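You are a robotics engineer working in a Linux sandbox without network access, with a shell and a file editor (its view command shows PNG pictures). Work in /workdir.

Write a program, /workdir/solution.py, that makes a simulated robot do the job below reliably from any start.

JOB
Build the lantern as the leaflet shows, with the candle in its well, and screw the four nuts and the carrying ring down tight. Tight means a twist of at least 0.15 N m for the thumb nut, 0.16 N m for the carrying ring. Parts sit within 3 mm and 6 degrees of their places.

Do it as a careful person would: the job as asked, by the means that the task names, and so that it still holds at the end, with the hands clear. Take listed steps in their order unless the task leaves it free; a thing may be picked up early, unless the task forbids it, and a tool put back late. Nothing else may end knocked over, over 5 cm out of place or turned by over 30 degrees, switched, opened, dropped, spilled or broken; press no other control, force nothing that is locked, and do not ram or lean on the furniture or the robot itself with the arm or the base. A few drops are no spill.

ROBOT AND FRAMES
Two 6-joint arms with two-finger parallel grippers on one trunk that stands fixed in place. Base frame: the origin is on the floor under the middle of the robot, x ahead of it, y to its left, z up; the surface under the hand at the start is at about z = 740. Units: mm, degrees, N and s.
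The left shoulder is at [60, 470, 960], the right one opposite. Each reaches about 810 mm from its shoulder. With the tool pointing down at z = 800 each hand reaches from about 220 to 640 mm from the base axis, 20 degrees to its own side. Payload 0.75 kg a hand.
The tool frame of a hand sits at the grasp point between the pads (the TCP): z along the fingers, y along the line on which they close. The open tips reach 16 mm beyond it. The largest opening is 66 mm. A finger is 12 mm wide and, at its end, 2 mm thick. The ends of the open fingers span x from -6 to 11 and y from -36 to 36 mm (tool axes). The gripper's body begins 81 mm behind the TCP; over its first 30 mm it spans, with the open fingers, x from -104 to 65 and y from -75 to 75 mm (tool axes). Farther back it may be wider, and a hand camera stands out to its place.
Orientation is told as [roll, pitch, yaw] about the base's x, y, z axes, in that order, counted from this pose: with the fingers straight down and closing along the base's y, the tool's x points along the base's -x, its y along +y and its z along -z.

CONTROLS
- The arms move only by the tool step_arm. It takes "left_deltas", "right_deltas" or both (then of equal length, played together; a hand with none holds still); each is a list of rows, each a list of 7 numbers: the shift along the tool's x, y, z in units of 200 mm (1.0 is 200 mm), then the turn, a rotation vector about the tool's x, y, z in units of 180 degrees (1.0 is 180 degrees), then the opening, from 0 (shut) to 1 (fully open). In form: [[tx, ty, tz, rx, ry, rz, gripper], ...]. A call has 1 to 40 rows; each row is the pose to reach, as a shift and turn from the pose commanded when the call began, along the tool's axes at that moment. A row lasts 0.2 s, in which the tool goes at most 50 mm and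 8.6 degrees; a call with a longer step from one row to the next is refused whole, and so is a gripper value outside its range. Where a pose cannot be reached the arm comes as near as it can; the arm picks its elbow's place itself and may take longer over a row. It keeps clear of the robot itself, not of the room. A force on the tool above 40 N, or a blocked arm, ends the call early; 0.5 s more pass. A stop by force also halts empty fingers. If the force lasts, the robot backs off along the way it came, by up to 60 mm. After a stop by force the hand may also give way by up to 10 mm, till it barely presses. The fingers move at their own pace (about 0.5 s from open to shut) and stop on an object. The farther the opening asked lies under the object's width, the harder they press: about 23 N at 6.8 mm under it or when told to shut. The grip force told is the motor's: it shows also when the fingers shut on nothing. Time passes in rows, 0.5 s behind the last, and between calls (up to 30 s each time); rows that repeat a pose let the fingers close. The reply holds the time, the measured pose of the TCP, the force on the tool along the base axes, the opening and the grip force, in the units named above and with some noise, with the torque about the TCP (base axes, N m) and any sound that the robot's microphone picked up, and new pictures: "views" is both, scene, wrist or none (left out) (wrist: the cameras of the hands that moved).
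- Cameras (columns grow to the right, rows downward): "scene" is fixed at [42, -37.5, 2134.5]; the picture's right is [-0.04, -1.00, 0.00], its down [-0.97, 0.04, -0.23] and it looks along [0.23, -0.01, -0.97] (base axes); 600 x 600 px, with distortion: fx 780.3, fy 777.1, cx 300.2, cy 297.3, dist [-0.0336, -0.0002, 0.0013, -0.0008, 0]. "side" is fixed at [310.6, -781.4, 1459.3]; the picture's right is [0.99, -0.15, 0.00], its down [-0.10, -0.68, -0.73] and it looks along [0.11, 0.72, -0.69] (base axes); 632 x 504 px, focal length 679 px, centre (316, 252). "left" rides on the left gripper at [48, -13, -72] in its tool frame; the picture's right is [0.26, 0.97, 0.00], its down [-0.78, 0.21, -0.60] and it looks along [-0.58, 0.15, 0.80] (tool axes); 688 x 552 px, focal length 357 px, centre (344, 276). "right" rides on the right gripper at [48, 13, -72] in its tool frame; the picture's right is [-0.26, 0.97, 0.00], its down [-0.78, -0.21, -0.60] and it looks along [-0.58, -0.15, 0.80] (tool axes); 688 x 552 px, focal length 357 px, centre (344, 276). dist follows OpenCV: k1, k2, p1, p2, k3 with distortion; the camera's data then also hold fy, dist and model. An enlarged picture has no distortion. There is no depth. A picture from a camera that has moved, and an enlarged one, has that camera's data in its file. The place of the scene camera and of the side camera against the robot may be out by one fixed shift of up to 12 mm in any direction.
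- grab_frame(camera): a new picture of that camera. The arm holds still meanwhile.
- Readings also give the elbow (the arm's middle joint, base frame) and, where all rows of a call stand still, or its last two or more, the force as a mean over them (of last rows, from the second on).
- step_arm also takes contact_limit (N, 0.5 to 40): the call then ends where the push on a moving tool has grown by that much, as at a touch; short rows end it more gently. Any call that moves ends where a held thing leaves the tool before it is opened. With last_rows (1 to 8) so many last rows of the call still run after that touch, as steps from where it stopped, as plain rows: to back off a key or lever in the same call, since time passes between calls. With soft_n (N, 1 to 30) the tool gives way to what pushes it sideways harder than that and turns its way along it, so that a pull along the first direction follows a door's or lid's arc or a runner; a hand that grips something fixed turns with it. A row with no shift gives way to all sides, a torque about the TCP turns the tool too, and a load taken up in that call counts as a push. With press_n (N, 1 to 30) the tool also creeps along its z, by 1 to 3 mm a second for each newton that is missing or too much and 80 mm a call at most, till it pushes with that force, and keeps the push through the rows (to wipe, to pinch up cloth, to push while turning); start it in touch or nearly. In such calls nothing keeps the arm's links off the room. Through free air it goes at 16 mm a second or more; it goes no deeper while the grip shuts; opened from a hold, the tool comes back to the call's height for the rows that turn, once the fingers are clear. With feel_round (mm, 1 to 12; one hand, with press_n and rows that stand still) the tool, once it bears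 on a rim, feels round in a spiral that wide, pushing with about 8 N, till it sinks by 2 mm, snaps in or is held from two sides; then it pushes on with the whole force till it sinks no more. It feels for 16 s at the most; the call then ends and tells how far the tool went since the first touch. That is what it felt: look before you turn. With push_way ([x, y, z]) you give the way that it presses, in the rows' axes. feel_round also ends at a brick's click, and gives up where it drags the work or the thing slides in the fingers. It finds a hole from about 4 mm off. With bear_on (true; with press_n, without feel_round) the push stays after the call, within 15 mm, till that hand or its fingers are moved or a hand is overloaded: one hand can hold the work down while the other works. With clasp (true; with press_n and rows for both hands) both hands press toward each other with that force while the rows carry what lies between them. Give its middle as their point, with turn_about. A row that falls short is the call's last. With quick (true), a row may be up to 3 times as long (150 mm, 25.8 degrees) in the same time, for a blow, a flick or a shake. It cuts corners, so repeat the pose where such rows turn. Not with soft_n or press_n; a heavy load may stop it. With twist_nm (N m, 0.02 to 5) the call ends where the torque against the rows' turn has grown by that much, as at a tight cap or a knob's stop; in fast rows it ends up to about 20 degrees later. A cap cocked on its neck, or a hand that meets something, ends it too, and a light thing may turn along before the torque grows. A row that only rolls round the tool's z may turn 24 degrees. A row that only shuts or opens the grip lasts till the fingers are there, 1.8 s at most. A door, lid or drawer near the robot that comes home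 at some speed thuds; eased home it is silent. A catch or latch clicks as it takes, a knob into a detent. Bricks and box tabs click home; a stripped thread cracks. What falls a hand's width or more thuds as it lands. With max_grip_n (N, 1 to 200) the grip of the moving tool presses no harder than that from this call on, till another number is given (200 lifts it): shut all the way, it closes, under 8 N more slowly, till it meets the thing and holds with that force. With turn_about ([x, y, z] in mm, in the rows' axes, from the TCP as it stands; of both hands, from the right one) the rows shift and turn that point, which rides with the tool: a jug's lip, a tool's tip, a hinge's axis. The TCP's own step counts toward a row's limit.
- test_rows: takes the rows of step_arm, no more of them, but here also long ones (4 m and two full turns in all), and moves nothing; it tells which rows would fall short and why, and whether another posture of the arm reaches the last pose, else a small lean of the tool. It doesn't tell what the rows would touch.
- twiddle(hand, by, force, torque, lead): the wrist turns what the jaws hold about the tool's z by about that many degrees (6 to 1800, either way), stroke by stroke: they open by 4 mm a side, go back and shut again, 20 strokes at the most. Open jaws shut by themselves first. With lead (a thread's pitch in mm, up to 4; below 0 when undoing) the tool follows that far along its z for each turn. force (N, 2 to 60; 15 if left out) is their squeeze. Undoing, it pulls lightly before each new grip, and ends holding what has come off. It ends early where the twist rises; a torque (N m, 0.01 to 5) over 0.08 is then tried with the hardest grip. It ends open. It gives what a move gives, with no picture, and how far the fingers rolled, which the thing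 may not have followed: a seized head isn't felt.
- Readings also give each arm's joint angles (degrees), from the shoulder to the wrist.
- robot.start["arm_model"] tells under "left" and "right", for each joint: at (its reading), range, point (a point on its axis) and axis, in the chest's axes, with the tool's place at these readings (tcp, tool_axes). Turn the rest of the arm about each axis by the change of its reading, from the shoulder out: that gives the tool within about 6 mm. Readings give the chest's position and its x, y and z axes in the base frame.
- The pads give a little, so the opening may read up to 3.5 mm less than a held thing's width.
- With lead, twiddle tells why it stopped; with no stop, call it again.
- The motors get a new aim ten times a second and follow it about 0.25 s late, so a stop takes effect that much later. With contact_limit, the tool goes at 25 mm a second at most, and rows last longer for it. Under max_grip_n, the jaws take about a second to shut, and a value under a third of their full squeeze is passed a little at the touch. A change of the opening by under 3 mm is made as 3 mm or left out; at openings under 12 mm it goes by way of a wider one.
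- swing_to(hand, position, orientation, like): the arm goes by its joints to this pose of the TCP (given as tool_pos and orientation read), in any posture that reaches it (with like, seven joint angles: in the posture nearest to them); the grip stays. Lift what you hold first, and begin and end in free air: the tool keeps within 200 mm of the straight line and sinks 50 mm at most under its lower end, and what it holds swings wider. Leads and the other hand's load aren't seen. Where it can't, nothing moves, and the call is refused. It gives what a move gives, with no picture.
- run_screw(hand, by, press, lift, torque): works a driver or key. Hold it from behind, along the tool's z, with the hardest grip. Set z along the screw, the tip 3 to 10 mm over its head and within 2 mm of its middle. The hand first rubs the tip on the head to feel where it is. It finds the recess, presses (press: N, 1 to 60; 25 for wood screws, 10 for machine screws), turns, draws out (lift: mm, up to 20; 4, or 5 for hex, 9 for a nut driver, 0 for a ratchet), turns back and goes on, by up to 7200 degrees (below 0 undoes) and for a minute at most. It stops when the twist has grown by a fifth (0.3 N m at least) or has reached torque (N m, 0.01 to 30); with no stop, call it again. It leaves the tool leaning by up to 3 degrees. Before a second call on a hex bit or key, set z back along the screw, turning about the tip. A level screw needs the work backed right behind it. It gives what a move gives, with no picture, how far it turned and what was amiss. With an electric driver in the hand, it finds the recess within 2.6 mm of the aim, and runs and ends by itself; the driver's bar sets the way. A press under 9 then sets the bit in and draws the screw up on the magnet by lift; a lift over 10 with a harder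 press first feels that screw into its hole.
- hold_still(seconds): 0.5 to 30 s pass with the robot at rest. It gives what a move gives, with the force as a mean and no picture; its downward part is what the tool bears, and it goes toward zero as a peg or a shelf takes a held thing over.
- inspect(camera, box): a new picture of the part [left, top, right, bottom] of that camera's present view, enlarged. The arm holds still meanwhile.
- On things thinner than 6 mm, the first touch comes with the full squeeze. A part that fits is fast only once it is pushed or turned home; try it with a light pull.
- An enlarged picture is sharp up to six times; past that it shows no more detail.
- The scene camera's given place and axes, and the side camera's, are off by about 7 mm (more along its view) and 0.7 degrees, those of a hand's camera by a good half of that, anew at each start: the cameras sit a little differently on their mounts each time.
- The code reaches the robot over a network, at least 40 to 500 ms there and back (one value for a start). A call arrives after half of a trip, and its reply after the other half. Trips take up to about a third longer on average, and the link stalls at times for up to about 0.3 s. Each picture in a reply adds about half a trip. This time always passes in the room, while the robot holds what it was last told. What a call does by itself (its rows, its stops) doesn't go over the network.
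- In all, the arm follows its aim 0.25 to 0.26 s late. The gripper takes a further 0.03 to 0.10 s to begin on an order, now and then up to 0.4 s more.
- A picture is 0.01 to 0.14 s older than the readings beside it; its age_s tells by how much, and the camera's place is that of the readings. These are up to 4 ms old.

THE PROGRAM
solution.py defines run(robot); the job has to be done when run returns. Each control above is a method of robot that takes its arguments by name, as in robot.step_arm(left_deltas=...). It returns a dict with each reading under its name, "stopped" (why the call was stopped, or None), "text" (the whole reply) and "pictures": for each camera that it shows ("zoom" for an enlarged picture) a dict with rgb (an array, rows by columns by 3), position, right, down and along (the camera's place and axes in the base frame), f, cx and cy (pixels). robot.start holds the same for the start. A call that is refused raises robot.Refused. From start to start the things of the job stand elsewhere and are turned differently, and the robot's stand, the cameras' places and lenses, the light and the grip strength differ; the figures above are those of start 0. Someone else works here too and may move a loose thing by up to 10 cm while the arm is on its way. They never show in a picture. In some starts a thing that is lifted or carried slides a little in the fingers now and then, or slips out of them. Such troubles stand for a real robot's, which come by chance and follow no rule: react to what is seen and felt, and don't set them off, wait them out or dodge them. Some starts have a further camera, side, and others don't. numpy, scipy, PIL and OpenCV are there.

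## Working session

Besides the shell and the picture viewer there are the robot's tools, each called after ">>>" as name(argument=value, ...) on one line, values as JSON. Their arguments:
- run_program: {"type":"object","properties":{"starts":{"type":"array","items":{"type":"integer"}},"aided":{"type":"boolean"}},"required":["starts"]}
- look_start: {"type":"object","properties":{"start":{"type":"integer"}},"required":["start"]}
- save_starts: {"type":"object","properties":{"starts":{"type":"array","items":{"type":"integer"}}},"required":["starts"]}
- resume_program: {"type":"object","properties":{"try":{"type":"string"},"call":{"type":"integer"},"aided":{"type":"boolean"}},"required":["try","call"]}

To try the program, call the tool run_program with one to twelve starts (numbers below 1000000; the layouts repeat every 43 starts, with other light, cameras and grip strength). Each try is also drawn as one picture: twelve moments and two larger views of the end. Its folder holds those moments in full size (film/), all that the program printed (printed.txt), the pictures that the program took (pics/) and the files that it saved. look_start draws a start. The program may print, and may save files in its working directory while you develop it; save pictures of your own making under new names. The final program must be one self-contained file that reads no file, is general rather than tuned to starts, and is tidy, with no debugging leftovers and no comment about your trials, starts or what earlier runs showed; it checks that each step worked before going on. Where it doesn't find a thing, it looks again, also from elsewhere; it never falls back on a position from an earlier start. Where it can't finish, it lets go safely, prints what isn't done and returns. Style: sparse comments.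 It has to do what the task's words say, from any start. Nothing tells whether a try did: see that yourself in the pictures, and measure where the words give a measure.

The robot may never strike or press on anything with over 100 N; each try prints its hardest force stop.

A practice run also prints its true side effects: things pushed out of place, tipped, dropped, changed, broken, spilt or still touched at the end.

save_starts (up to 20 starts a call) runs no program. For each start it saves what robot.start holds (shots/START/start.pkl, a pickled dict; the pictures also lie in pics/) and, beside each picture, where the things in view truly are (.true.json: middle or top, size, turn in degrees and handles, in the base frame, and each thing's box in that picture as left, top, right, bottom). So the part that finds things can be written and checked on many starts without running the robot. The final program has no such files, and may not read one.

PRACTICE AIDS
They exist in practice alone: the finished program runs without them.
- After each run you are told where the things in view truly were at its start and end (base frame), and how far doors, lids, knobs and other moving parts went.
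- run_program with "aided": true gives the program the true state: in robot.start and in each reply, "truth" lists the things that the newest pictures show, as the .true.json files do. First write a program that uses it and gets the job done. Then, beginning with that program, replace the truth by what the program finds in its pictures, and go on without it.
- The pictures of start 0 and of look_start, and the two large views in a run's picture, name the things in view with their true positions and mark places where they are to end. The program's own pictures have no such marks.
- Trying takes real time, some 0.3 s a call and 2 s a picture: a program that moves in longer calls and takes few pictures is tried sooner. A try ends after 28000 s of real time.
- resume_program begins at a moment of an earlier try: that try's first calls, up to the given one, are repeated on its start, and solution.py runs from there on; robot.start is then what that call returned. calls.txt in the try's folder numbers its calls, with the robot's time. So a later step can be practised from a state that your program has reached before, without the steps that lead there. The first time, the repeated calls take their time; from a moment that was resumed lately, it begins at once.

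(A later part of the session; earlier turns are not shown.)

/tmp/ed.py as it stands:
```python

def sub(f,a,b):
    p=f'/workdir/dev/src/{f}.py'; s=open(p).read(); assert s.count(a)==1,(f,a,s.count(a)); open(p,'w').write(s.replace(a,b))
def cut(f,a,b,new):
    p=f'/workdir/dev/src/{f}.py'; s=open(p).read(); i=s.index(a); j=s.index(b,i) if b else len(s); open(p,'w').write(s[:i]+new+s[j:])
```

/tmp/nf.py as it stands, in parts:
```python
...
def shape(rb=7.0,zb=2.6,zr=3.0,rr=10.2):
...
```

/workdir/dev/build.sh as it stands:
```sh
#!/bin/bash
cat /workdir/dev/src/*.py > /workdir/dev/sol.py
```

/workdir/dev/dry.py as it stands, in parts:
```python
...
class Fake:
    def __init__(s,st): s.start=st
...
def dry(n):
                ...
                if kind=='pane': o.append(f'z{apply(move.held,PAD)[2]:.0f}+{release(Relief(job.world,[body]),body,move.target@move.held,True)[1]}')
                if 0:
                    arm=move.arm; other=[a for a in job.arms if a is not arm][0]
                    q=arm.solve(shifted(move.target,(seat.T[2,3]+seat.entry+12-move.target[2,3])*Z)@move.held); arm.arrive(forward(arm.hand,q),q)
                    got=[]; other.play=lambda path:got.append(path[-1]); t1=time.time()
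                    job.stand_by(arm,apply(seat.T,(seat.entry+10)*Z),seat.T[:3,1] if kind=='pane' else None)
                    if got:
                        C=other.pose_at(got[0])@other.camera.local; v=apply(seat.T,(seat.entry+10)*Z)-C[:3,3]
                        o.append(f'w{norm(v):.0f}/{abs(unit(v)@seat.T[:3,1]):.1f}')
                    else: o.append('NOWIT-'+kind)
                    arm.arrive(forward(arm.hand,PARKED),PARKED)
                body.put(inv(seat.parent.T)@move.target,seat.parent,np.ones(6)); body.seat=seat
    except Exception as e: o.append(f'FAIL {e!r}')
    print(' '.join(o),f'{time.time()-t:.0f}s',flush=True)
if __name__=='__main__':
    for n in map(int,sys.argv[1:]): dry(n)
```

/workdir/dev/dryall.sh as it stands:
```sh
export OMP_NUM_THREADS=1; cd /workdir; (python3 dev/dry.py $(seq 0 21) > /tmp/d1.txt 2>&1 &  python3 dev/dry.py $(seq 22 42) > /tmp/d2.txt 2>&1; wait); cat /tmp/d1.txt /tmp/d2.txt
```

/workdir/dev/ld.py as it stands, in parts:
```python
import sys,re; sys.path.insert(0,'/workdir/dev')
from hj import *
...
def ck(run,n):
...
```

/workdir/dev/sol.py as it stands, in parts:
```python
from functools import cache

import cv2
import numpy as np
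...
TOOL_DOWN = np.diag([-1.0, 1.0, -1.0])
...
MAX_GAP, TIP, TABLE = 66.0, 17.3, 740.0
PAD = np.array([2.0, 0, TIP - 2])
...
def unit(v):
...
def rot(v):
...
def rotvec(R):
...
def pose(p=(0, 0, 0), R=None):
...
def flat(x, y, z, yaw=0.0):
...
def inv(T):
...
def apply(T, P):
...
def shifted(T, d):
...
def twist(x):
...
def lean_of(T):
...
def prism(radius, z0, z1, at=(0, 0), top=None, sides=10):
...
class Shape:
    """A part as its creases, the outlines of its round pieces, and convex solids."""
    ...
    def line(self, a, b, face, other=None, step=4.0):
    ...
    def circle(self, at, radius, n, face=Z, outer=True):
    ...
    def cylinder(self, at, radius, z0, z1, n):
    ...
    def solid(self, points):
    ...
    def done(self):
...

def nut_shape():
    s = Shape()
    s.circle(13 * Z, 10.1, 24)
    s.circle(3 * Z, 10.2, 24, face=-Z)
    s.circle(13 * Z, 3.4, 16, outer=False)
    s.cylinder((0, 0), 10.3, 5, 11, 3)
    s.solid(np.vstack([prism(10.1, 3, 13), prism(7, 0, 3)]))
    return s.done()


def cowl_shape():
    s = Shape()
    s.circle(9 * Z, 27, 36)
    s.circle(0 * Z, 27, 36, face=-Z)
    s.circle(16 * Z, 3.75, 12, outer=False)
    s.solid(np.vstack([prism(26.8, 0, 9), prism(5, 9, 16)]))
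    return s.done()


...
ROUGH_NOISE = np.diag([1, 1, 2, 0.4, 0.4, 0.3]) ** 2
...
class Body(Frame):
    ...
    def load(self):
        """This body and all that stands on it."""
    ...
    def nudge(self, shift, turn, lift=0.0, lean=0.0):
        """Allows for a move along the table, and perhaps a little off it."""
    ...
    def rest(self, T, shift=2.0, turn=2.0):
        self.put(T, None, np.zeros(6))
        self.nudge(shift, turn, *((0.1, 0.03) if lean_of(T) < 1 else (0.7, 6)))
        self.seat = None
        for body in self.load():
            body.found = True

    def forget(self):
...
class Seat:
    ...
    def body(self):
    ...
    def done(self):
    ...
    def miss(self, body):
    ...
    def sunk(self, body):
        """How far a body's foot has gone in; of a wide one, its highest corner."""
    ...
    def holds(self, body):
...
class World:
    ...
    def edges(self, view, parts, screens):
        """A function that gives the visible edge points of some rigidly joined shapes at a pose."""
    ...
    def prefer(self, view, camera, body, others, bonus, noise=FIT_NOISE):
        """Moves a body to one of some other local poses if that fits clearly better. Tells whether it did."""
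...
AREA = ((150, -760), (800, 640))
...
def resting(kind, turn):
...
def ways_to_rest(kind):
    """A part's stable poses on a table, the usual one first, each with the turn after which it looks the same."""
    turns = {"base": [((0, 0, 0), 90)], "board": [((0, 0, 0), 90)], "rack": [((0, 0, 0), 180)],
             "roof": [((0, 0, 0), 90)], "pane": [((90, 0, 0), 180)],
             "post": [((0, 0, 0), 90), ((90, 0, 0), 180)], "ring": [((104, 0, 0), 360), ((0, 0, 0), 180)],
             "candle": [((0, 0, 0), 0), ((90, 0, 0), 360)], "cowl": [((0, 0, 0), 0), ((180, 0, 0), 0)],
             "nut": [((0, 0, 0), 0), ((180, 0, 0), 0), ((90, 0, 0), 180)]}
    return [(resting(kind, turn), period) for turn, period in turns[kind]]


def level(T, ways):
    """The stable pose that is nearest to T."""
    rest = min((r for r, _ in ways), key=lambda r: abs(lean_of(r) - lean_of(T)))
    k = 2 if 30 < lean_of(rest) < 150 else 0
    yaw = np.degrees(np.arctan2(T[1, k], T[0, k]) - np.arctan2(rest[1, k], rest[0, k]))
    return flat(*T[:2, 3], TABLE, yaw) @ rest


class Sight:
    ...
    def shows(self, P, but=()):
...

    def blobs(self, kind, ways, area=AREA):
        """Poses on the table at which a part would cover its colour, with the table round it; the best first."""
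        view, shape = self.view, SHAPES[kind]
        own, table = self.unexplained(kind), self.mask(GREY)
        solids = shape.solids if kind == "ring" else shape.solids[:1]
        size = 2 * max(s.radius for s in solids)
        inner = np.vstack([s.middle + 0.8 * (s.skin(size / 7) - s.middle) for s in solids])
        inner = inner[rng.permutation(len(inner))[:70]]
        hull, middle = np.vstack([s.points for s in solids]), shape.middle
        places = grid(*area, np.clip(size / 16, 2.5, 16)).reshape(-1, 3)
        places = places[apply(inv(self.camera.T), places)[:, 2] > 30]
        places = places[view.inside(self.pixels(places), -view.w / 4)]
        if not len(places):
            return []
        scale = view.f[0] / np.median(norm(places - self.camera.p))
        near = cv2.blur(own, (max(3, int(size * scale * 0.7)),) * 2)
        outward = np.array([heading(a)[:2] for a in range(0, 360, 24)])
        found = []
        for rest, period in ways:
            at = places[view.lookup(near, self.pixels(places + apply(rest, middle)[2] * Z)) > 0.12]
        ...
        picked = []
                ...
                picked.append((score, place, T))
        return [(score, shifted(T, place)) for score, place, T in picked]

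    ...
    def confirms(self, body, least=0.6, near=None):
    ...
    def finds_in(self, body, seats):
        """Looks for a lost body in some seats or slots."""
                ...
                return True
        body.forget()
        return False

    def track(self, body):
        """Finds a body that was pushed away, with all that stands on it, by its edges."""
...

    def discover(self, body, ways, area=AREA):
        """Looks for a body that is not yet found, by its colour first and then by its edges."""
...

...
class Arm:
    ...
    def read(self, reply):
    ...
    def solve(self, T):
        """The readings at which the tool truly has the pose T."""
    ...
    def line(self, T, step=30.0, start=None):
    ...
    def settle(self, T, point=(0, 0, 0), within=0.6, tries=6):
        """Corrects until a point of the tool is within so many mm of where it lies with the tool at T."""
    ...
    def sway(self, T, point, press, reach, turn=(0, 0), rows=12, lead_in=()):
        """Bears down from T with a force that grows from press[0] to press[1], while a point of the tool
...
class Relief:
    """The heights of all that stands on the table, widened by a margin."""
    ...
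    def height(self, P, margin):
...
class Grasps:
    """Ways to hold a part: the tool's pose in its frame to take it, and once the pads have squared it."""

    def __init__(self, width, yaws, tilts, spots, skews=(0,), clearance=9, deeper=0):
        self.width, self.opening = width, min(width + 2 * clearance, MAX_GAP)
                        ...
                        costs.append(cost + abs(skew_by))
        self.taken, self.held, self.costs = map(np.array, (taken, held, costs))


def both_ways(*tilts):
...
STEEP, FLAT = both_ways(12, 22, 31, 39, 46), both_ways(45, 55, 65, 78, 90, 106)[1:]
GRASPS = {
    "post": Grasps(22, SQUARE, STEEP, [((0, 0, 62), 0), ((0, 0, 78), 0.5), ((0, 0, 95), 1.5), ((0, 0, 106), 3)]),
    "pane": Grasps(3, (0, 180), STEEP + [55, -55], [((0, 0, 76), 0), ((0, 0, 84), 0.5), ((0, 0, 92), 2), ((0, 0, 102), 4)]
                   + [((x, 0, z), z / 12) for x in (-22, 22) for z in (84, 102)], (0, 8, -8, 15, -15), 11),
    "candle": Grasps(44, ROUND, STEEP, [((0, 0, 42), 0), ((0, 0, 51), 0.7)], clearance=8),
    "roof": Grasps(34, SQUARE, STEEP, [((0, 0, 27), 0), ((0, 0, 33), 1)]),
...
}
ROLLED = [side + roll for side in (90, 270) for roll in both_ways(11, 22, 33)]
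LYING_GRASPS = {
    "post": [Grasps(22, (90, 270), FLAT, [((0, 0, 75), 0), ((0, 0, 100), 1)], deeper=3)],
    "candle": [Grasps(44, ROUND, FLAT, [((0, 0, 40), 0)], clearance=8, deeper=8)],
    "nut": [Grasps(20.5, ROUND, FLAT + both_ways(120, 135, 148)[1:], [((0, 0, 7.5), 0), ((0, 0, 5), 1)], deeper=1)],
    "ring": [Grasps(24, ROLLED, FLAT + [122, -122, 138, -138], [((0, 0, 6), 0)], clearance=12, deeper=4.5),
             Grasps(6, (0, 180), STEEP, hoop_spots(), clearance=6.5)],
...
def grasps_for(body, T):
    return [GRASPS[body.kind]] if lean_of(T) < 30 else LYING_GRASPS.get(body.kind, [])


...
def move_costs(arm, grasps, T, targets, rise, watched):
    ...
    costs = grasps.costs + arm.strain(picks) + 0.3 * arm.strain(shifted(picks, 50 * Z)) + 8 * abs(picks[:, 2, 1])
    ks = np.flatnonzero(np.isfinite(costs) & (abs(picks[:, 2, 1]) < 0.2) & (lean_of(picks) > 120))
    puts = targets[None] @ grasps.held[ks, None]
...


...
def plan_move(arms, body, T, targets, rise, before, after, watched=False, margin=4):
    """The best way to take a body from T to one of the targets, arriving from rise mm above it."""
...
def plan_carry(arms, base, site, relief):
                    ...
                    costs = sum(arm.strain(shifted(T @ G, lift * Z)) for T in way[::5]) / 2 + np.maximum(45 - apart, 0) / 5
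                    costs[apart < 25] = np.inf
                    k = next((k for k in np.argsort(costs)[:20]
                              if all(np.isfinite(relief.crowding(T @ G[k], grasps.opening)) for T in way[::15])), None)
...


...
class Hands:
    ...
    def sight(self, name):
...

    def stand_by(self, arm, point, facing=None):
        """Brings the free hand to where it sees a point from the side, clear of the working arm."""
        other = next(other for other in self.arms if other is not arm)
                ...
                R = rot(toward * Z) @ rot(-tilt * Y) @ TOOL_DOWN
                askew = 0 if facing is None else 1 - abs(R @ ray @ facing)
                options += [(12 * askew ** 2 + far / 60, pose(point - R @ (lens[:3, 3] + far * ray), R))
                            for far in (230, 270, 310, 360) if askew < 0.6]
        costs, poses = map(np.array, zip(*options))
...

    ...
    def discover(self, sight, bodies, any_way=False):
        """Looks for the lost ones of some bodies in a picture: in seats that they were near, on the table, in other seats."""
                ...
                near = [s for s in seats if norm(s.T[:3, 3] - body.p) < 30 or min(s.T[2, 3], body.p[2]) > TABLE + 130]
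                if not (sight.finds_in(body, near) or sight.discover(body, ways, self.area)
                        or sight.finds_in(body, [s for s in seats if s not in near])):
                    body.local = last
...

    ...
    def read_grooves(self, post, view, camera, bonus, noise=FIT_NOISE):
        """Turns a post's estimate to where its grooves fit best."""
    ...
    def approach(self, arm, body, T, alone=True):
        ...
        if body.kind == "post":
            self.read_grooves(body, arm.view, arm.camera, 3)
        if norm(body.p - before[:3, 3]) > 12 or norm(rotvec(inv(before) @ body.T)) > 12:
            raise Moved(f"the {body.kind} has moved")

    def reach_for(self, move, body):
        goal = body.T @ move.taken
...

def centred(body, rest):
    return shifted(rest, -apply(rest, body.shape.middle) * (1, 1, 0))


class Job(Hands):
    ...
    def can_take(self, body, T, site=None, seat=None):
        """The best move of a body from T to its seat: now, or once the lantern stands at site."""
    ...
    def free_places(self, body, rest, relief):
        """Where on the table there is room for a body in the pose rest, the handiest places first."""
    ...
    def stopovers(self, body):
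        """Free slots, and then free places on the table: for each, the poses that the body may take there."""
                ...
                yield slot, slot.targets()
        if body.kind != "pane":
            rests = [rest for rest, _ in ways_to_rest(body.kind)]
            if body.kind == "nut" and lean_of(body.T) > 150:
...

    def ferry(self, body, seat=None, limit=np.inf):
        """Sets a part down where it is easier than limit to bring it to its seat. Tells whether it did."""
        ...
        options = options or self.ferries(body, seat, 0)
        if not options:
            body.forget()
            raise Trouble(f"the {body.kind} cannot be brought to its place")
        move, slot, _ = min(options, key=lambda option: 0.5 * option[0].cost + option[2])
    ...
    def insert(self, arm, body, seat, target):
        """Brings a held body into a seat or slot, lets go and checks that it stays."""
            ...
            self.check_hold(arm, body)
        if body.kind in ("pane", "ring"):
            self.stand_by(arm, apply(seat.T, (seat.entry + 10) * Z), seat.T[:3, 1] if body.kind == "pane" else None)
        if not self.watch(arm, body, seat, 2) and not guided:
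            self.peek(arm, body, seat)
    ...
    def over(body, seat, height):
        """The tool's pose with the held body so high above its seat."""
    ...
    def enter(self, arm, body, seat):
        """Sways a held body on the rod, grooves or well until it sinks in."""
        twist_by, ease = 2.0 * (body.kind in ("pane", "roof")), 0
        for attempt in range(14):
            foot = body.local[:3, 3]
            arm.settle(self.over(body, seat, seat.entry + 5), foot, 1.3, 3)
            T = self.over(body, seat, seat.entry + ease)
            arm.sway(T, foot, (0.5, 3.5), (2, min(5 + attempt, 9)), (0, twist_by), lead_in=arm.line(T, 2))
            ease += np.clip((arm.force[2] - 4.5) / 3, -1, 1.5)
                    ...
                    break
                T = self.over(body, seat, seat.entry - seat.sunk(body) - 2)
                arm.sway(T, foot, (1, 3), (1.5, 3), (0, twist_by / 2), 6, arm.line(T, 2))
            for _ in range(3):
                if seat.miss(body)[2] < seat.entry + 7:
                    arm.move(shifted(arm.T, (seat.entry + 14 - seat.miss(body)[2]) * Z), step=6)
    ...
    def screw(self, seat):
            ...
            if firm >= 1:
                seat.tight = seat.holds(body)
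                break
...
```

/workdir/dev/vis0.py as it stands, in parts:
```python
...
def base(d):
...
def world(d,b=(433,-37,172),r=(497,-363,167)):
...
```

```bash
cd /workdir; cat > /tmp/e1.py <<'EOF'
exec(open('/tmp/ed.py').read())
# nut model
cut('20_shapes','def nut_shape','def cowl_shape','''def nut_shape():
    s = Shape()
    s.circle(13 * Z, 10.1, 24)
    s.circle(3 * Z, 10.2, 24, face=-Z)
    s.circle(13 * Z, 3.4, 16, outer=False)
    s.circle(0 * Z, 7, 16, face=-Z)
    s.circle(0 * Z, 3.35, 16, face=-Z, outer=False)
    s.cylinder((0, 0), 10.3, 5, 11, 3)
    s.cylinder((0, 0), 7, 0.8, 2, 2)
    s.solid(prism(10.1, 3, 13))
    s.solid(prism(6.9, 0, 3))
    return s.done()


''')
sub('45_find','((90, 0, 0), 180)]}','((90, 0, 0), 360)]}')
# raised parts
sub('45_find','''def level(T, ways):
    """The stable pose that is nearest to T."""''','''def level(T, ways, z=TABLE):
    """The stable pose at the height z that is nearest to T."""''')
sub('45_find','return flat(*T[:2, 3], TABLE, yaw) @ rest','return flat(*T[:2, 3], z, yaw) @ rest')
sub('45_find','''    def blobs(self, kind, ways, area=AREA):
        """Poses on the table at which a part would cover its colour, with the table round it; the best first."""''','''    def blobs(self, kind, ways, area, relief):
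        """Poses at which a part would cover its colour, best with the table round it: on the table, or on a relief."""''')
sub('45_find','''        places = places[apply(inv(self.camera.T), places)[:, 2] > 30]
''','''        if relief:
            places[:, 2] = relief.height(places, 2)
        places = places[apply(inv(self.camera.T), places)[:, 2] > 30]
''')
sub('45_find','return [(score, shifted(T, place)) for score, place, T in picked]','return [(score, shifted(T, place), place[2]) for score, place, T in picked]')
cut('45_find','    def discover(self, body, ways, area=AREA):','        body.forget()\n        return False\n\n    def table_front','''    def discover(self, body, ways, area, relief):
        """Looks for a body that is not yet found, by its colour first and then by its edges."""
        trials, group = [], body.load()
        for score, T, z in self.blobs(body.kind, ways, area, relief):
            body.rest(T, 40, 30)
            if self.shows(apply(T, body.shape.points), group + self.world.parts["pane"]).mean() > 0.3:
                fit = self.world.fit(self.view, self.camera, group, ROUGH_NOISE, (6, 6))
                trials.append((score + fit.hits / (fit.count + 10), T @ twist(fit.x) if fit.share > 0.5 else T, z))
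        for score, T, z in sorted(trials, key=lambda t: -t[0])[:3]:
            body.rest(level(T, ways, z), 40, 30)
            if score > 0.7 and self.confirms(body, near=(5, 8)):
                return True
''')
sub('40_world','''        self.nudge(shift, turn, *((0.1, 0.03) if lean_of(T) < 1 else (0.7, 6)))
''','''        on_top = apply(T, self.shape.points)[:, 2].min() > TABLE + 4
        self.nudge(shift, turn, *((1.5, 10) if on_top else (0.1, 0.03) if lean_of(T) < 1 else (0.7, 6)))
''')
sub('70_hands','''                if not (sight.finds_in(body, near) or sight.discover(body, ways, self.area)
''','''                relief = Relief(world, world.parts["leaflet"]) if body.tumbled else None
                if not (sight.finds_in(body, near) or sight.discover(body, ways, self.area, relief)
''')
# flipped nut
sub('70_hands','''            self.read_grooves(body, arm.view, arm.camera, 3)
        if norm''','''            self.read_grooves(body, arm.view, arm.camera, 3)
        if body.kind == "nut" and body.parent is None and body.pinch is not None:
            if self.world.prefer(arm.view, arm.camera, body, [body.local @ pose(13 * Z, rot(180 * Y))], 3, ROUGH_NOISE):
                body.rest(body.T)
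        if norm''')
# witness, tight, carry
sub('80_job','''        if body.kind in ("pane", "ring"):
            self.stand_by(arm, apply(seat.T, (seat.entry + 10) * Z), seat.T[:3, 1] if body.kind == "pane" else None)
''','''        if body.kind == "pane" or seat.thread:
            facing = seat.T[:3, 1] if body.kind == "pane" else np.cross(arm.T[:3, 1], Z)
            self.stand_by(arm, apply(seat.T, (seat.entry + 10) * Z), facing, 12 if body.kind == "pane" else 3)
''')
sub('70_hands','''    def stand_by(self, arm, point, facing=None):
        """Brings the free hand to where it sees a point from the side, clear of the working arm."""''','''    def stand_by(self, arm, point, facing, weight):
        """Brings the free hand to where it sees a point from the side, best along facing, clear of the working arm."""''')
sub('70_hands','askew = 0 if facing is None else 1 - abs(R @ ray @ facing)','askew = weight * (1 - abs(R @ ray @ facing)) ** 2')
sub('70_hands','''[(12 * askew ** 2 + far / 60, pose''','''[(askew + far / 60, pose''')
sub('70_hands','if askew < 0.6]','if askew < 4.3]')
sub('80_job','seat.tight = seat.holds(body)','seat.tight = bool(seat.miss(body)[2] < 2.7)')
sub('60_plan','''                    costs[apart < 25] = np.inf
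''','''                    costs[(apart < 25) | (np.ptp([arm.solve(T @ G)[:, 5] for T in way[::3]], axis=0) > 200)] = np.inf
''')
# enter bias
sub('80_job','''        twist_by, ease = 2.0 * (body.kind in ("pane", "roof")), 0
        for attempt in range(14):
            foot = body.local[:3, 3]
            arm.settle(self.over(body, seat, seat.entry + 5), foot, 1.3, 3)
            T = self.over(body, seat, seat.entry + ease)
''','''        twist_by, ease, drift = 2.0 * (body.kind in ("pane", "roof")), 0, np.zeros(3)
        for attempt in range(14):
            foot, aside = body.local[:3, 3], -drift / (attempt + 1.2) * (body.kind != "pane")
            arm.settle(shifted(self.over(body, seat, seat.entry + 5), aside), foot, 1.3, 3)
            T = shifted(self.over(body, seat, seat.entry + ease), aside)
''')
sub('80_job','''                T = self.over(body, seat, seat.entry - seat.sunk(body) - 2)
                arm.sway(T, foot, (1, 3), (1.5, 3), (0, twist_by / 2), 6, arm.line(T, 2))
''','''                T = self.over(body, seat, seat.entry - seat.sunk(body) - 2)
                arm.sway(T, foot, (1, 3), (1.5, 3), (0, twist_by / 2), 6, arm.line(T, 2))
            drift += np.clip((body.p - seat.T[:3, 3]) * (1, 1, 0) - aside, -5, 5)
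''')
# grasps
cut('60_plan','    def __init__(self, width, yaws, tilts, spots, skews','        self.taken, self.held, self.costs','''    def __init__(self, width, yaws, tilts, spots, skews=((0, 0),), clearance=9, deeper=0):
        self.width, self.opening = width, min(width + 2 * clearance, MAX_GAP)
        taken, held, costs = [], [], []
        for (spot, cost), yaw, tilt, (lean, turn) in product(spots, yaws, tilts, skews):
            spot = spot if np.ndim(spot) == 2 else pose(spot)
            G = pose(R=rot(tilt * Y) @ TOOL_DOWN) @ pose(deeper * Z - PAD)
            taken.append(pose(R=rot(lean * X)) @ spot @ flat(0, 0, 0, yaw + turn) @ G)
            held.append(spot @ flat(0, 0, 0, yaw) @ G)
            costs.append(cost + abs(lean) + abs(turn))
''')
sub('10_geom','from functools import cache\n','from functools import cache\nfrom itertools import product\n')
sub('60_plan','for z in (84, 102)], (0, 8, -8, 15, -15), 11),','for z in (84, 102)], clearance=11),')
sub('60_plan','''ROLLED = ''','''FAR_PANE = Grasps(3, (0, 180), both_ways(39, 46, 55)[1:], [((x, 0, z), 10) for x in (-32, 32) for z in (92, 102)],
                  list(product(both_ways(4), both_ways(5))), 16)
ROLLED = ''')
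sub('60_plan','''FLAT + both_ways(120, 135, 148)[1:], [((0, 0, 7.5), 0), ((0, 0, 5), 1)], deeper=1)],''','''FLAT + both_ways(120, 133, 141, 160)[1:] + [180],
                   [((0, 0, 7.5), 0), ((0, 0, 5), 1)], deeper=1)],''')
sub('60_plan','''    return [GRASPS[body.kind]] if lean_of(T) < 30 else LYING_GRASPS.get(body.kind, [])
''','''    """The grasps for a body at T. Only the first set suits a move to its seat."""
    if lean_of(T) < 30:
        return [GRASPS[body.kind]] + [FAR_PANE] * (body.kind == "pane")
    return LYING_GRASPS.get(body.kind, [])
''')
# stopovers
sub('80_job','''def centred(body, rest):
    return shifted(rest, -apply(rest, body.shape.middle) * (1, 1, 0))
''','''def ways_to_set_down(body):
    """Groups of poses in which a part may be left on the table: nearer to upright if it can, or else as it lies."""
    rests, up = [rest for rest, _ in ways_to_rest(body.kind)], body.T[2, :3]
    same = [rest for rest in rests if rest[2, :3] @ up > 0.8]
    if body.kind == "pane":
        return []
    if body.kind == "ring" or lean_of(body.T) < 30:
        return [same or rests]
    if body.kind != "nut":
        return [rests[:1], same or rests[1:]]
    # a nut is turned a quarter at a time, and tips over the last few degrees by itself
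    rolled = [rests[2] @ flat(0, 0, 0, roll) for roll in range(0, 360, 60)]
    goals, same = (rolled, rests[1:2]) if lean_of(body.T) > 135 else (rests[:1], rolled)
    return [[resting("nut", rotvec(goal[:3, :3] @ rot(12 * unit(np.cross(up, goal[2, :3]))))) for goal in goals], same]
''')
cut('80_job','        if body.kind != "pane":\n            rests =','    def ferry(self','''        for rests in ways_to_set_down(body):
            rests = [shifted(rest, -apply(rest, body.shape.middle) * (1, 1, 0)) for rest in rests]
            for place in self.free_places(body, rests[0], Relief(self.world, [body], self.site)):
                yield None, [flat(*place, yaw) @ rest for rest in rests for yaw in range(0, 360, 30)]

    def ferries(self, body, seat, margin):
        """Moves to stopovers, each with its slot and the cost of going on from there to the seat."""
        def onward(T):
            move = self.can_take(body, T if slot else level(T, ways_to_rest(body.kind)), self.site, seat)
            return move.cost if move else 60 + lean_of(T) / 4

        before, after, options = Relief(self.world, [body]), Relief(self.world, [body], self.site), []
        for slot, targets in self.stopovers(body):
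            move = plan_move(self.arms, body, body.T, targets, 30, before, after, margin=margin)
            if move and lean_of(move.target) > 30:
                costs = np.resize([onward(T) for T in targets[:12]], len(targets))
                targets = [T for T, cost in zip(targets, costs) if cost < min(costs) + 5]
                move = plan_move(self.arms, body, body.T, targets, 30, before, after, margin=margin) or move
            if move:
                options.append((move, slot, onward(move.target)))
            if sum(1 if cost < 60 else 0.3 for _, _, cost in options) >= 4:
                break
        return options

''')
sub('80_job','''        if not options:
            body.forget()
''','''        if not options or body.ferried > 9:
            body.forget()
''')
EOF
python3 /tmp/e1.py && bash dev/build.sh && sed -i 's/if 0:$/if kind in("nut","ring"):/; s/seat.T\[:3,1\] if kind==.pane. else None)/np.cross(arm.T[:3,1],Z),3)/; s/abs(unit(v)@seat.T\[:3,1\])/abs(unit(v)@np.cross(arm.T[:3,1],Z))/' dev/dry.py && time bash dev/dryall.sh
```

```text
0: f-nut f-nut B300,-27,0 c5 pane:l9/31 z84+20 z76+0 z76+0 z84+0 w270/0.7 w270/0.7 w270/0.7 w270/0.8 w270/0.3 6s
1: f-ring B300,9,60 c4 z76+0 z76+0 z76+0 z76+0 w270/0.6 w270/0.9 w270/0.8 w230/0.5 w230/0.8 8s
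2: f-nut B290,7,75 c5 z76+0 z76+0 z76+0 z76+0 w310/0.8 w270/0.7 w230/0.9 w230/0.8 f-ring w230/0.8 10s
3: f-nut B290,-32,0 c5 pane:l10/31 z84+20 z76+0 z76+0 z76+0 w310/0.9 w270/0.7 w310/0.8 w230/0.5 f-ring w230/0.8 9s
4: f-candle B330,26,0 c6 post:r9/31 z76+0 z76+0 z76+0 z76+0 w270/0.6 w270/0.9 w230/0.9 nut:r10/39 w230/0.8 w230/0.3 6s
5: f-cowl B270,-9,0 c6 z76+0 z76+0 z76+0 z76+0 w310/0.8 w270/0.8 w270/0.7 w270/0.8 f-ring w230/0.5 8s
6: f-candle f-nut f-ring B320,13,0 c7 z76+0 z76+0 z76+0 z84+0 w270/0.7 w270/0.7 w230/0.9 nut:r9/39 w230/0.8 w230/0.8 9s
7: B390,91,0 c8 post:r9/39 post:r11/46 f-post f-candle z76+0 z76+0 z76+0 z84+10 roof:r8/31 nut:r7/31 w230/0.8 w270/0.7 w230/0.9 w230/0.9 w230/0.5 7s
8: B340,-30,0 c4 pane:l14/39 z84+20 z76+0 z76+0 z76+0 w270/0.7 w270/0.6 w230/0.9 w230/0.9 w230/0.5 6s
9: f-ring B290,-3,0 c4 z76+0 z76+0 z76+0 z76+0 w230/0.9 w270/0.6 w270/0.7 w270/0.6 w230/0.8 7s
10: f-nut f-candle z76+0 z76+0 z76+0 z84+20 w270/0.7 w270/0.7 w310/0.8 w270/0.7 f-ring w230/0.9 11s
11: f-ring B310,-21,75 c8 f-candle z76+0 z76+0 z76+0 z76+0 w270/0.6 w270/0.7 w230/0.8 w270/0.6 w230/0.8 9s
12: B300,-29,0 c6 pane:l10/31 z84+20 z76+0 z76+0 z84+0 w270/0.7 w230/0.9 w230/0.9 w230/0.8 f-ring w230/0.5 6s
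13: f-cowl B300,-71,0 c8 pane:r9/22 z92+10 z76+0 z84+0 z84+10 w270/0.6 w270/0.6 w270/0.6 w270/0.7 w270/0.3 7s
14: f-nut f-nut f-ring B330,-10,0 c7 z76+0 z84+10 z76+0 z76+0 w270/0.6 w270/0.6 w230/0.9 w230/0.8 w230/0.8 8s
15: B320,18,0 c6 z76+0 z76+0 z76+0 z76+0 w270/0.7 w270/0.9 w270/0.8 w270/0.9 w270/0.3 5s
16: f-nut B290,-23,0 c6 z76+0 z84+0 z76+20 z76+0 w270/0.9 w310/0.8 w270/0.8 w230/0.8 f-ring w230/0.8 9s
17: f-nut B320,-22,0 c8 z76+0 z76+0 z76+0 pane:l9/31 z84+20 w270/0.7 w270/0.9 w270/0.8 nut:r10/39 w230/0.8 w230/0.8 4s
18: f-candle f-nut B290,-60,75 c6 z76+0 z76+0 z76+0 z84+10 w310/0.8 w270/0.6 w230/0.9 w270/0.6 f-ring w310/0.5 10s
19: f-candle pane:r8/22 z84+10 pane:r10/31 z84+20 pane:l7/22 z84+10 z84+10 w310/0.9 w270/0.8 w270/0.6 w360/0.9 w230/0.8 6s
20: f-cowl f-nut f-ring B300,-11,0 c6 z76+0 z84+10 z76+0 z84+0 w270/0.7 w270/0.8 w270/0.8 w270/0.7 w230/0.3 8s
21: f-nut B320,-18,0 c4 pane:l8/31 z84+20 z76+0 z76+0 z76+0 w270/0.6 w270/0.9 w230/0.9 w230/0.8 w230/0.8 4s
22: f-nut f-nut f-ring B290,-12,0 c7 z76+0 z84+10 z76+0 z76+0 w310/0.8 w270/0.9 w270/0.8 w270/0.8 w230/0.5 12s
23: f-cowl B320,-129,75 c5 f-candle z76+0 z84+10 z84+10 pane:l9/31 z84+20 w310/0.8 w270/0.5 w270/0.5 w270/0.6 f-ring w230/0.8 13s
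24: f-cowl f-nut B300,-15,0 c6 z76+0 z84+10 z76+0 z84+0 w270/0.7 w270/0.8 w230/0.9 w270/0.8 w230/0.8 9s
25: f-nut B280,-23,0 c5 z76+0 z84+10 z76+0 z84+0 w270/0.6 w230/0.9 w270/0.8 w270/0.7 ring:r18/14 w230/0.9 7s
26: f-ring B310,-21,75 c5 z76+0 z76+0 z76+0 z76+0 w270/0.6 w270/0.8 w270/0.9 w270/0.6 w230/0.8 7s
27: B290,-3,0 c6 z76+0 z76+0 z76+0 z76+0 w270/0.9 w310/0.8 w270/0.8 w270/0.7 f-ring w230/0.5 7s
28: B390,-116,75 c8 f-candle pane:r14/31 z102+10 pane:l8/31 z84+20 f-pane pane:r14/31 z102+10 f-pane pane:l10/31 z84+20 cowl:l7/39 w270/0.5 w270/0.9 nut:r8/39 w230/0.7 nut:r9/39 w230/0.8 w230/0.8 6s
29: f-nut f-nut f-ring B340,-84,0 c4 f-candle f-candle pane:r12/31 z92+20 z76+0 z76+0 pane:l9/31 z84+20 w270/0.6 w270/0.6 w270/0.9 w270/0.7 w230/0.8 17s
30: f-ring B290,-12,0 c4 f-candle z76+0 z84+10 z76+0 z76+0 w270/0.7 w270/0.7 w310/0.8 w230/0.9 w230/0.3 8s
31: B330,-10,0 c5 z76+0 z76+0 z76+0 pane:l8/22 z84+10 f-cowl w270/0.7 w270/0.6 w270/0.9 w230/0.5 w230/0.8 7s
32: B290,-12,0 c4 z76+0 z84+10 z76+0 z76+0 w270/0.6 w270/0.8 w270/0.9 w270/0.7 w230/0.8 4s
33: f-cowl f-nut f-ring B290,-38,0 c6 pane:l12/31 z76+20 z76+0 z76+0 z76+0 w270/0.8 w230/0.8 w230/0.9 w270/0.6 w230/0.8 11s
34: f-cowl B290,-8,0 c5 z76+0 z76+0 z76+0 z76+0 w270/0.6 w230/0.9 w270/0.9 w230/0.5 w230/0.5 5s
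35: f-candle f-nut B330,12,0 c6 z76+0 z76+0 z76+0 z76+0 w270/0.7 w230/0.9 w270/0.7 w230/0.9 w230/0.8 8s
36: B290,-38,0 c5 pane:l12/31 z76+20 z76+0 z76+0 z76+0 w270/0.7 w270/0.7 w230/0.9 w230/0.5 w230/0.5 6s
37: f-candle f-nut f-nut f-ring B300,-12,0 c6 z76+0 z84+10 z76+0 z76+0 w270/0.7 w270/0.7 w270/0.6 w230/0.5 w230/0.5 10s
38: f-nut f-nut B310,-28,0 c9 pane:l10/31 z84+20 z76+0 z76+0 z76+0 w310/0.9 w270/0.6 w270/0.8 w230/0.9 w230/0.8 10s
39: f-nut f-nut B290,-7,75 c7 z76+0 z76+0 z76+0 z76+0 w270/0.6 w230/0.9 w270/0.9 w230/0.9 f-ring w230/0.5 9s
40: f-nut f-nut B310,-95,60 c7 f-candle z76+0 z84+10 z76+0 z84+10 w270/0.6 w270/0.6 w270/0.6 w270/0.9 f-ring w230/0.8 11s
41: f-cowl B370,75,0 c12 post:r8/31 post:r13/46 post:r7/31 z76+0 z76+0 z76+0 pane:l10/31 z84+20 w270/0.6 w270/0.7 w230/0.8 f-nut nut:l8/39 w230/0.8 f-ring w230/0.8 7s
42: f-nut B290,2,0 c4 z76+0 z76+0 z76+0 z76+0 w270/0.7 w270/0.6 w270/0.7 w230/0.5 f-ring w230/0.8 9s
real	3m8.734s
user	5m47.560s
sys	0m5.412s
```

```bash
cd /workdir; cat > /tmp/fl2.py <<'EOF'
import sys; sys.path.insert(0,'/workdir/dev')
from ld import *
def chain_(job,b,tag):
    o=[tag]; t=time.time()
    job.search=lambda *a,**k:None
    job.reach_for=lambda move,body:o.append(f'[{move.arm.hand[0]} c{move.cost:.0f} {180-lean_of(body.T@move.taken):.0f}/{180-lean_of(move.target@move.held):.0f} camz {(body.T@move.taken)[2,0]:.1f} {np.round(apply(move.held,PAD)).tolist()} -> {np.round(move.target[:3,3]).tolist()} lean {lean_of(move.target):.0f}]')
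    job.close_on=job.lift=lambda *a:None
    job.set_down=lambda arm,body,T: body.rest(level(T,ways_to_rest(body.kind)))
    job.insert=lambda arm,body,slot,T: body.put(inv(slot.parent.T)@T,slot.parent,np.ones(6))
    b.ferried=0
    try:
      for k in range(6):
        seats=[s for s in job.seats[b.kind] if s.body is None]
        moves=[job.can_take(b,b.T,None,s) for s in seats]; moves=[(m,s) for m,s in zip(moves,seats) if m]
        if not moves: job.ferry(b); continue
        m,s=min(moves,key=lambda x:x[0].cost)
        if m.cost>13 and job.ferry(b,s,m.cost-5): continue
        o.append(f'SEAT c{m.cost:.0f} {180-lean_of(b.T@m.taken):.0f}/{180-lean_of(m.target@m.held):.0f} camz {(m.target@m.held)[2,0]:.1f}'); break
    except Trouble as e: o.append(repr(e))
    print(*o,f'{time.time()-t:.0f}s',flush=True)
if __name__=='__main__':
    job=ck('032_start38',1213)
    b=[n for n in job.world.parts['nut'] if n.seat is None][0]
    print(b.p,lean_of(b.T),job.base.p)
    chain_(job,b,'real')
    r=np.random.default_rng(1); W=ways_to_rest('nut')
    for k in range(14):
        while 1:
            p=np.array([r.uniform(215,480),r.uniform(-300,250),TABLE])
            if Relief(job.world,[b]).height(p,13)<TABLE+1: break
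        w=1+k%2; b.rest(flat(*p,r.uniform(0,360))@W[w][0]); chain_(job,b,f'{np.round(p[:2])} {"inv" if w==1 else "side"}')
    roof=job.world.one('roof')
    for k in range(8):
        p=apply(roof.T@flat(0,0,0,90*k),(50,r.uniform(-20,20),8)); w=1+k//4
        b.rest(flat(*p,r.uniform(0,360))@W[w][0]); chain_(job,b,f'roof {np.round(p[:2])} {"inv" if w==1 else "side"}')
EOF
cat > /tmp/fp.py <<'EOF'
import sys; sys.path.insert(0,'/tmp')
from fl2 import *
job=ck('032_start28',342)
print([ (s.kind,s.done) for v in job.seats.values() for s in v][:10])
import glob
print(sorted(glob.glob('/workdir/runs/032_start28/ck*')))
for n in sorted(int(p.split('ck')[-1][:-4]) for p in glob.glob('/workdir/runs/032_start28/ck*'))[-2:]:
    job=ck('032_start28',n)
    for b in job.world.parts['pane']:
        if b.seat is None: print(n,np.round(b.p)); T=b.local; chain_(job,b,'pane'); b.local=T
EOF
(python3 /tmp/fl2.py > /tmp/o1.txt 2>&1 & python3 /tmp/fp.py > /tmp/o2.txt 2>&1; wait); cat /tmp/o1.txt /tmp/o2.txt
```

```text
[ 368.33 -234.83  752.94] 179.3910847458635 [320.08  -5.49 740.09]
Traceback (most recent call last):
  File "/tmp/fl2.py", line 25, in <module>
    chain_(job,b,'real')
    ~~~~~~^^^^^^^^^^^^^^
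  File "/tmp/fl2.py", line 15, in chain_
    if not moves: job.ferry(b); continue
                  ~~~~~~~~~^^^
  File "/workdir/dev/hj.py", line 37, in g
    L('>',name,*[x if isinstance(x,str) else getattr(x,'kind',None) or getattr(x,'hand',None) or '' for x in a]); D.depth+=1
    ~^^^^^^^^^^^^^^^^^^^^^^^^^^^^^^^^^^^^^^^^^^^^^^^^^^^^^^^^^^^^^^^^^^^^^^^^^^^^^^^^^^^^^^^^^^^^^^^^^^^^^^^^^^^
  File "/workdir/dev/hj.py", line 5, in L
    def L(*a): D.robot.note('  '*D.depth+' '.join(str(x) for x in a))
               ^^^^^^^^^^^^
AttributeError: 'NoneType' object has no attribute 'note'
[('post', True), ('post', True), ('post', True), ('post', True), ('candle', True), ('pane', True), ('pane', True), ('pane', False), ('pane', True), ('roof', False)]
['/workdir/runs/032_start28/ck115.pkl', '/workdir/runs/032_start28/ck146.pkl', '/workdir/runs/032_start28/ck182.pkl', '/workdir/runs/032_start28/ck197.pkl', '/workdir/runs/032_start28/ck219.pkl', '/workdir/runs/032_start28/ck249.pkl', '/workdir/runs/032_start28/ck278.pkl', '/workdir/runs/032_start28/ck342.pkl', '/workdir/runs/032_start28/ck44.pkl', '/workdir/runs/032_start28/ck66.pkl', '/workdir/runs/032_start28/ck92.pkl']
278 [578.  54. 746.]
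Traceback (most recent call last):
  File "/tmp/fp.py", line 10, in <module>
    if b.seat is None: print(n,np.round(b.p)); T=b.local; chain_(job,b,'pane'); b.local=T
                                                          ~~~~~~^^^^^^^^^^^^^^
  File "/tmp/fl2.py", line 17, in chain_
    if m.cost>13 and job.ferry(b,s,m.cost-5): continue
                     ~~~~~~~~~^^^^^^^^^^^^^^
  File "/workdir/dev/hj.py", line 37, in g
    L('>',name,*[x if isinstance(x,str) else getattr(x,'kind',None) or getattr(x,'hand',None) or '' for x in a]); D.depth+=1
    ~^^^^^^^^^^^^^^^^^^^^^^^^^^^^^^^^^^^^^^^^^^^^^^^^^^^^^^^^^^^^^^^^^^^^^^^^^^^^^^^^^^^^^^^^^^^^^^^^^^^^^^^^^^^
  File "/workdir/dev/hj.py", line 5, in L
    def L(*a): D.robot.note('  '*D.depth+' '.join(str(x) for x in a))
               ^^^^^^^^^^^^
AttributeError: 'NoneType' object has no attribute 'note'
```

```bash
cd /workdir; sed -i 's/^def L(\*a): D.robot.note(/def L(*a): D.robot and D.robot.note(/; s/print(f.#{D.robot.n} t{D.robot.t:.0f} trouble in {name}: {e}.)/D.robot and print(f"#{D.robot.n} t{D.robot.t:.0f} trouble in {name}: {e}")/' dev/hj.py; grep -n "D.robot and" dev/hj.py | cut -c1-200; (python3 /tmp/fl2.py > /tmp/o1.txt 2>&1 & python3 /tmp/fp.py > /tmp/o2.txt 2>&1; wait); cat /tmp/o1.txt /tmp/o2.txt
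```

```text
5:def L(*a): D.robot and D.robot.note('  '*D.depth+' '.join(str(x) for x in a))
40:            if not getattr(e,'told',0): e.told=1; L('TROUBLE',e); D.robot and print(f"#{D.robot.n} t{D.robot.t:.0f} trouble in {name}: {e}"); D.left-=1
51:    if D.robot and m and D.plans: L(f'PLAN {body.kind} {m.arm.hand} cost {m.cost:.1f} tilt {180-lean_of(T@m.taken):.0f}/{180-lean_of(m.target@m.held):.0f} spot {np.round(apply(m.held,PAD)).tolist()
[ 368.33 -234.83  752.94] 179.3910847458635 [320.08  -5.49 740.09]
real [r c7 39/41 camz 0.6 [-0.0, 0.0, 6.0] -> [368.0, -322.0, 753.0] lean 102] SEAT c9 45/45 camz 0.7 2s
[351. 223.] inv [l c10 39/41 camz 0.6 [-0.0, 0.0, 6.0] -> [395.0, 242.0, 753.0] lean 102] SEAT c11 25/65 camz 0.9 2s
[ 466. -128.] side [r c1 0/0 camz 0.0 [-0.0, -1.0, 7.0] -> [344.0, -214.0, 750.0] lean 90] SEAT c9 45/45 camz 0.7 3s
[434. -75.] inv [r c7 39/41 camz -0.6 [0.0, 1.0, 6.0] -> [344.0, -274.0, 752.0] lean 102] SEAT c10 45/45 camz 0.7 3s
[222. 114.] side Trouble('the nut cannot be brought to its place') 3s
[302. 134.] inv [l c10 39/39 camz -0.6 [-0.0, -1.0, 6.0] -> [314.0, 230.0, 752.0] lean 102] SEAT c10 35/55 camz 0.8 2s
[ 335. -226.] side [r c2 0/0 camz 0.0 [-0.0, -1.0, 5.0] -> [292.0, -256.0, 750.0] lean 90] SEAT c10 45/45 camz 0.7 3s
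[ 269. -156.] inv [r c8 39/41 camz 0.6 [-0.0, 0.0, 6.0] -> [344.0, -274.0, 753.0] lean 102] SEAT c10 45/45 camz 0.7 2s
[475. 229.] side [l c11 25/53 camz 0.4 [-0.0, -1.0, 7.0] -> [516.0, 261.0, 741.0] lean 12] SEAT c1 0/0 camz -0.0 2s
[ 358. -148.] inv [r c8 39/41 camz -0.6 [0.0, -1.0, 6.0] -> [308.0, -238.0, 752.0] lean 102] SEAT c10 45/45 camz 0.7 2s
[472. -16.] side Trouble('the nut cannot be brought to its place') 2s
[225.  -9.] inv Trouble('the nut cannot be brought to its place') 7s
[232.  53.] side Trouble('the nut cannot be brought to its place') 3s
[ 372. -157.] inv [r c7 39/39 camz -0.6 [-1.0, 0.0, 6.0] -> [344.0, -274.0, 753.0] lean 102] SEAT c10 45/45 camz 0.7 2s
[432.  76.] side Trouble('the nut cannot be brought to its place') 3s
roof [371. -17.] inv [r c11 39/41 camz 0.6 [-1.0, 0.0, 6.0] -> [374.0, -334.0, 753.0] lean 102] SEAT c11 45/45 camz 0.7 4s
roof [333.  45.] inv [l c12 39/39 camz -0.6 [0.0, 1.0, 6.0] -> [314.0, 218.0, 752.0] lean 102] SEAT c10 35/55 camz 0.8 2s
roof [271. -19.] inv [l c11 39/41 camz -0.6 [1.0, -0.0, 6.0] -> [317.0, 191.0, 753.0] lean 102] SEAT c9 25/65 camz 0.9 3s
roof [336. -55.] inv [r c12 20/58 camz 0.3 [0.0, 0.0, 6.0] -> [338.0, -274.0, 753.0] lean 102] SEAT c11 45/45 camz 0.7 3s
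roof [371. -14.] side [r c9 45/33 camz -0.7 [-0.0, -1.0, 7.0] -> [348.0, -279.0, 741.0] lean 12] SEAT c1 0/0 camz -0.0 2s
roof [315.  45.] side [l c9 35/43 camz -0.6 [-0.0, -1.0, 7.0] -> [276.0, 189.0, 741.0] lean 12] SEAT c1 0/0 camz 0.0 2s
roof [271. -19.] side [r c3 0/0 camz 0.0 [-0.0, -1.0, 7.0] -> [344.0, -214.0, 750.0] lean 90] SEAT c9 45/45 camz 0.7 3s
roof [310. -55.] side Trouble('the nut cannot be brought to its place') 3s
[('post', True), ('post', True), ('post', True), ('post', True), ('candle', True), ('pane', True), ('pane', True), ('pane', False), ('pane', True), ('roof', False)]
['/workdir/runs/032_start28/ck115.pkl', '/workdir/runs/032_start28/ck146.pkl', '/workdir/runs/032_start28/ck182.pkl', '/workdir/runs/032_start28/ck197.pkl', '/workdir/runs/032_start28/ck219.pkl', '/workdir/runs/032_start28/ck249.pkl', '/workdir/runs/032_start28/ck278.pkl', '/workdir/runs/032_start28/ck342.pkl', '/workdir/runs/032_start28/ck44.pkl', '/workdir/runs/032_start28/ck66.pkl', '/workdir/runs/032_start28/ck92.pkl']
278 [578.  54. 746.]
pane SEAT c13 39/39 camz 0.6 0s
278 [628.  54. 746.]
pane [l c26 46/46 camz 0.7 [32.0, 0.0, 102.0] -> [478.0, 53.0, 746.0] lean 0] SEAT c11 39/39 camz 0.6 0s
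342 [627.  54. 746.]
pane [l c25 46/46 camz 0.7 [32.0, 0.0, 102.0] -> [527.0, 54.0, 746.0] lean 0] SEAT c16 46/46 camz 0.7 0s
```

```bash
cd /workdir; cat > /tmp/e2.py <<'EOF'
exec(open('/tmp/ed.py').read())
sub('60_plan','''[((0, 0, 7.5), 0), ((0, 0, 5), 1)], deeper=1)],''','''[((0, 0, 7.5), 0), ((0, 0, 5), 1)], deeper=1),
            Grasps(13, (0, 180), STEEP + [55, -55], [(pose(6.5 * Z, rot(-90 * X)), 4)], [(0, 0), (0, 15), (0, -15)], 10)],''')
sub('60_plan','(abs(picks[:, 2, 1]) < 0.2)','(abs(picks[:, 2, 1]) < 0.3)')
EOF
python3 /tmp/e2.py; bash dev/build.sh; cat > /tmp/rf.py <<'EOF'
import sys; sys.path.insert(0,'/workdir/dev')
from ld import *
run,n=sys.argv[1],int(sys.argv[2])
print(open(f'/workdir/runs/{run}/calls.txt').read().split('\n')[n-1:n+60])
EOF
python3 /tmp/fl2.py | cut -c1-220; W=170 dev/lg 032_start14 1130 1200 | head -50;  grep -n "scene\|side" runs/032_start14/calls.txt | tail -20
```

```text
[ 368.33 -234.83  752.94] 179.3910847458635 [320.08  -5.49 740.09]
real [r c7 39/41 camz 0.6 [-0.0, 0.0, 6.0] -> [368.0, -322.0, 753.0] lean 102] SEAT c9 45/45 camz 0.7 3s
[351. 223.] inv [l c10 39/41 camz 0.6 [-0.0, 0.0, 6.0] -> [395.0, 242.0, 753.0] lean 102] SEAT c11 25/65 camz 0.9 2s
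[ 466. -128.] side [r c1 0/0 camz 0.0 [-0.0, -1.0, 7.0] -> [344.0, -214.0, 750.0] lean 90] SEAT c9 45/45 camz 0.7 3s
[434. -75.] inv [r c7 39/41 camz -0.6 [0.0, 1.0, 6.0] -> [344.0, -274.0, 752.0] lean 102] SEAT c10 45/45 camz 0.7 3s
[222. 114.] side [l c26 39/21 camz -0.6 [0.0, 0.0, 6.0] -> [311.0, 206.0, 750.0] lean 90] SEAT c12 25/65 camz 0.9 3s
[302. 134.] inv [l c10 39/39 camz -0.6 [-0.0, -1.0, 6.0] -> [314.0, 230.0, 752.0] lean 102] SEAT c10 35/55 camz 0.8 2s
[ 335. -226.] side [r c2 0/0 camz 0.0 [-0.0, -1.0, 5.0] -> [292.0, -256.0, 750.0] lean 90] SEAT c10 45/45 camz 0.7 3s
[ 269. -156.] inv [r c8 39/41 camz 0.6 [-0.0, 0.0, 6.0] -> [344.0, -274.0, 753.0] lean 102] SEAT c10 45/45 camz 0.7 2s
[475. 229.] side [l c5 12/12 camz -0.2 [0.0, 0.0, 6.0] -> [522.0, 260.0, 750.0] lean 90] SEAT c9 25/65 camz 0.9 3s
[ 358. -148.] inv [r c8 39/41 camz -0.6 [0.0, -1.0, 6.0] -> [308.0, -238.0, 752.0] lean 102] SEAT c10 45/45 camz 0.7 3s
[472. -16.] side [r c5 19/19 camz 0.2 [0.0, -1.0, 7.0] -> [304.0, -244.0, 750.0] lean 90] SEAT c10 45/45 camz 0.7 3s
[225.  -9.] inv Trouble('the nut cannot be brought to its place') 9s
[232.  53.] side Trouble('the nut cannot be brought to its place') 6s
[ 372. -157.] inv [r c7 39/39 camz -0.6 [-1.0, 0.0, 6.0] -> [344.0, -274.0, 753.0] lean 102] SEAT c10 45/45 camz 0.7 2s
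[432.  76.] side [l c23 12/12 camz 0.2 [0.0, 0.0, 6.0] -> [486.0, 236.0, 750.0] lean 90] SEAT c12 25/65 camz 0.9 6s
roof [371. -17.] inv [r c11 39/41 camz 0.6 [-1.0, 0.0, 6.0] -> [374.0, -334.0, 753.0] lean 102] SEAT c11 45/45 camz 0.7 5s
roof [333.  45.] inv [l c12 39/39 camz -0.6 [0.0, 1.0, 6.0] -> [314.0, 218.0, 752.0] lean 102] SEAT c10 35/55 camz 0.8 3s
roof [271. -19.] inv [l c11 39/41 camz -0.6 [1.0, -0.0, 6.0] -> [317.0, 191.0, 753.0] lean 102] SEAT c9 25/65 camz 0.9 3s
roof [336. -55.] inv [r c12 20/58 camz 0.3 [0.0, 0.0, 6.0] -> [338.0, -274.0, 753.0] lean 102] SEAT c11 45/45 camz 0.7 3s
roof [371. -14.] side [r c9 45/33 camz -0.7 [-0.0, -1.0, 7.0] -> [348.0, -279.0, 741.0] lean 12] SEAT c1 0/0 camz -0.0 3s
roof [315.  45.] side [l c6 12/12 camz -0.2 [0.0, 0.0, 6.0] -> [281.0, 197.0, 750.0] lean 90] SEAT c12 12/78 camz 1.0 3s
roof [271. -19.] side [r c3 0/0 camz 0.0 [-0.0, -1.0, 7.0] -> [344.0, -214.0, 750.0] lean 90] SEAT c9 45/45 camz 0.7 3s
roof [310. -55.] side [r c9 12/12 camz -0.2 [0.0, 0.0, 6.0] -> [304.0, -244.0, 750.0] lean 90] SEAT c10 45/45 camz 0.7 4s
1188 TIGHTEN 0.235
1191 LOOK r v1192 base+:0.79/73 nut:0.73/55(s18) | miss [1.3,1.3,-0.9,1.1,-0.2,0] true [263,-63,893] z887.0 y67 t0 B[318,-18,819] y-95 t0
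1193 CHECKPOINT 1193 t2372.1 nut
1193 > install nut
1193 > search 
1193 PLAN nut left cost 7.3 tilt 22/22 camz 0.37 w20.5 spot [0,0,9] to [361,-73,893]
1195 LOOK l v1196 base+:0.76/58 nut:0.90/40 | at [280.6,103.3,746.5] y-0 true [281,104,746] z740.0 y137 t0
```

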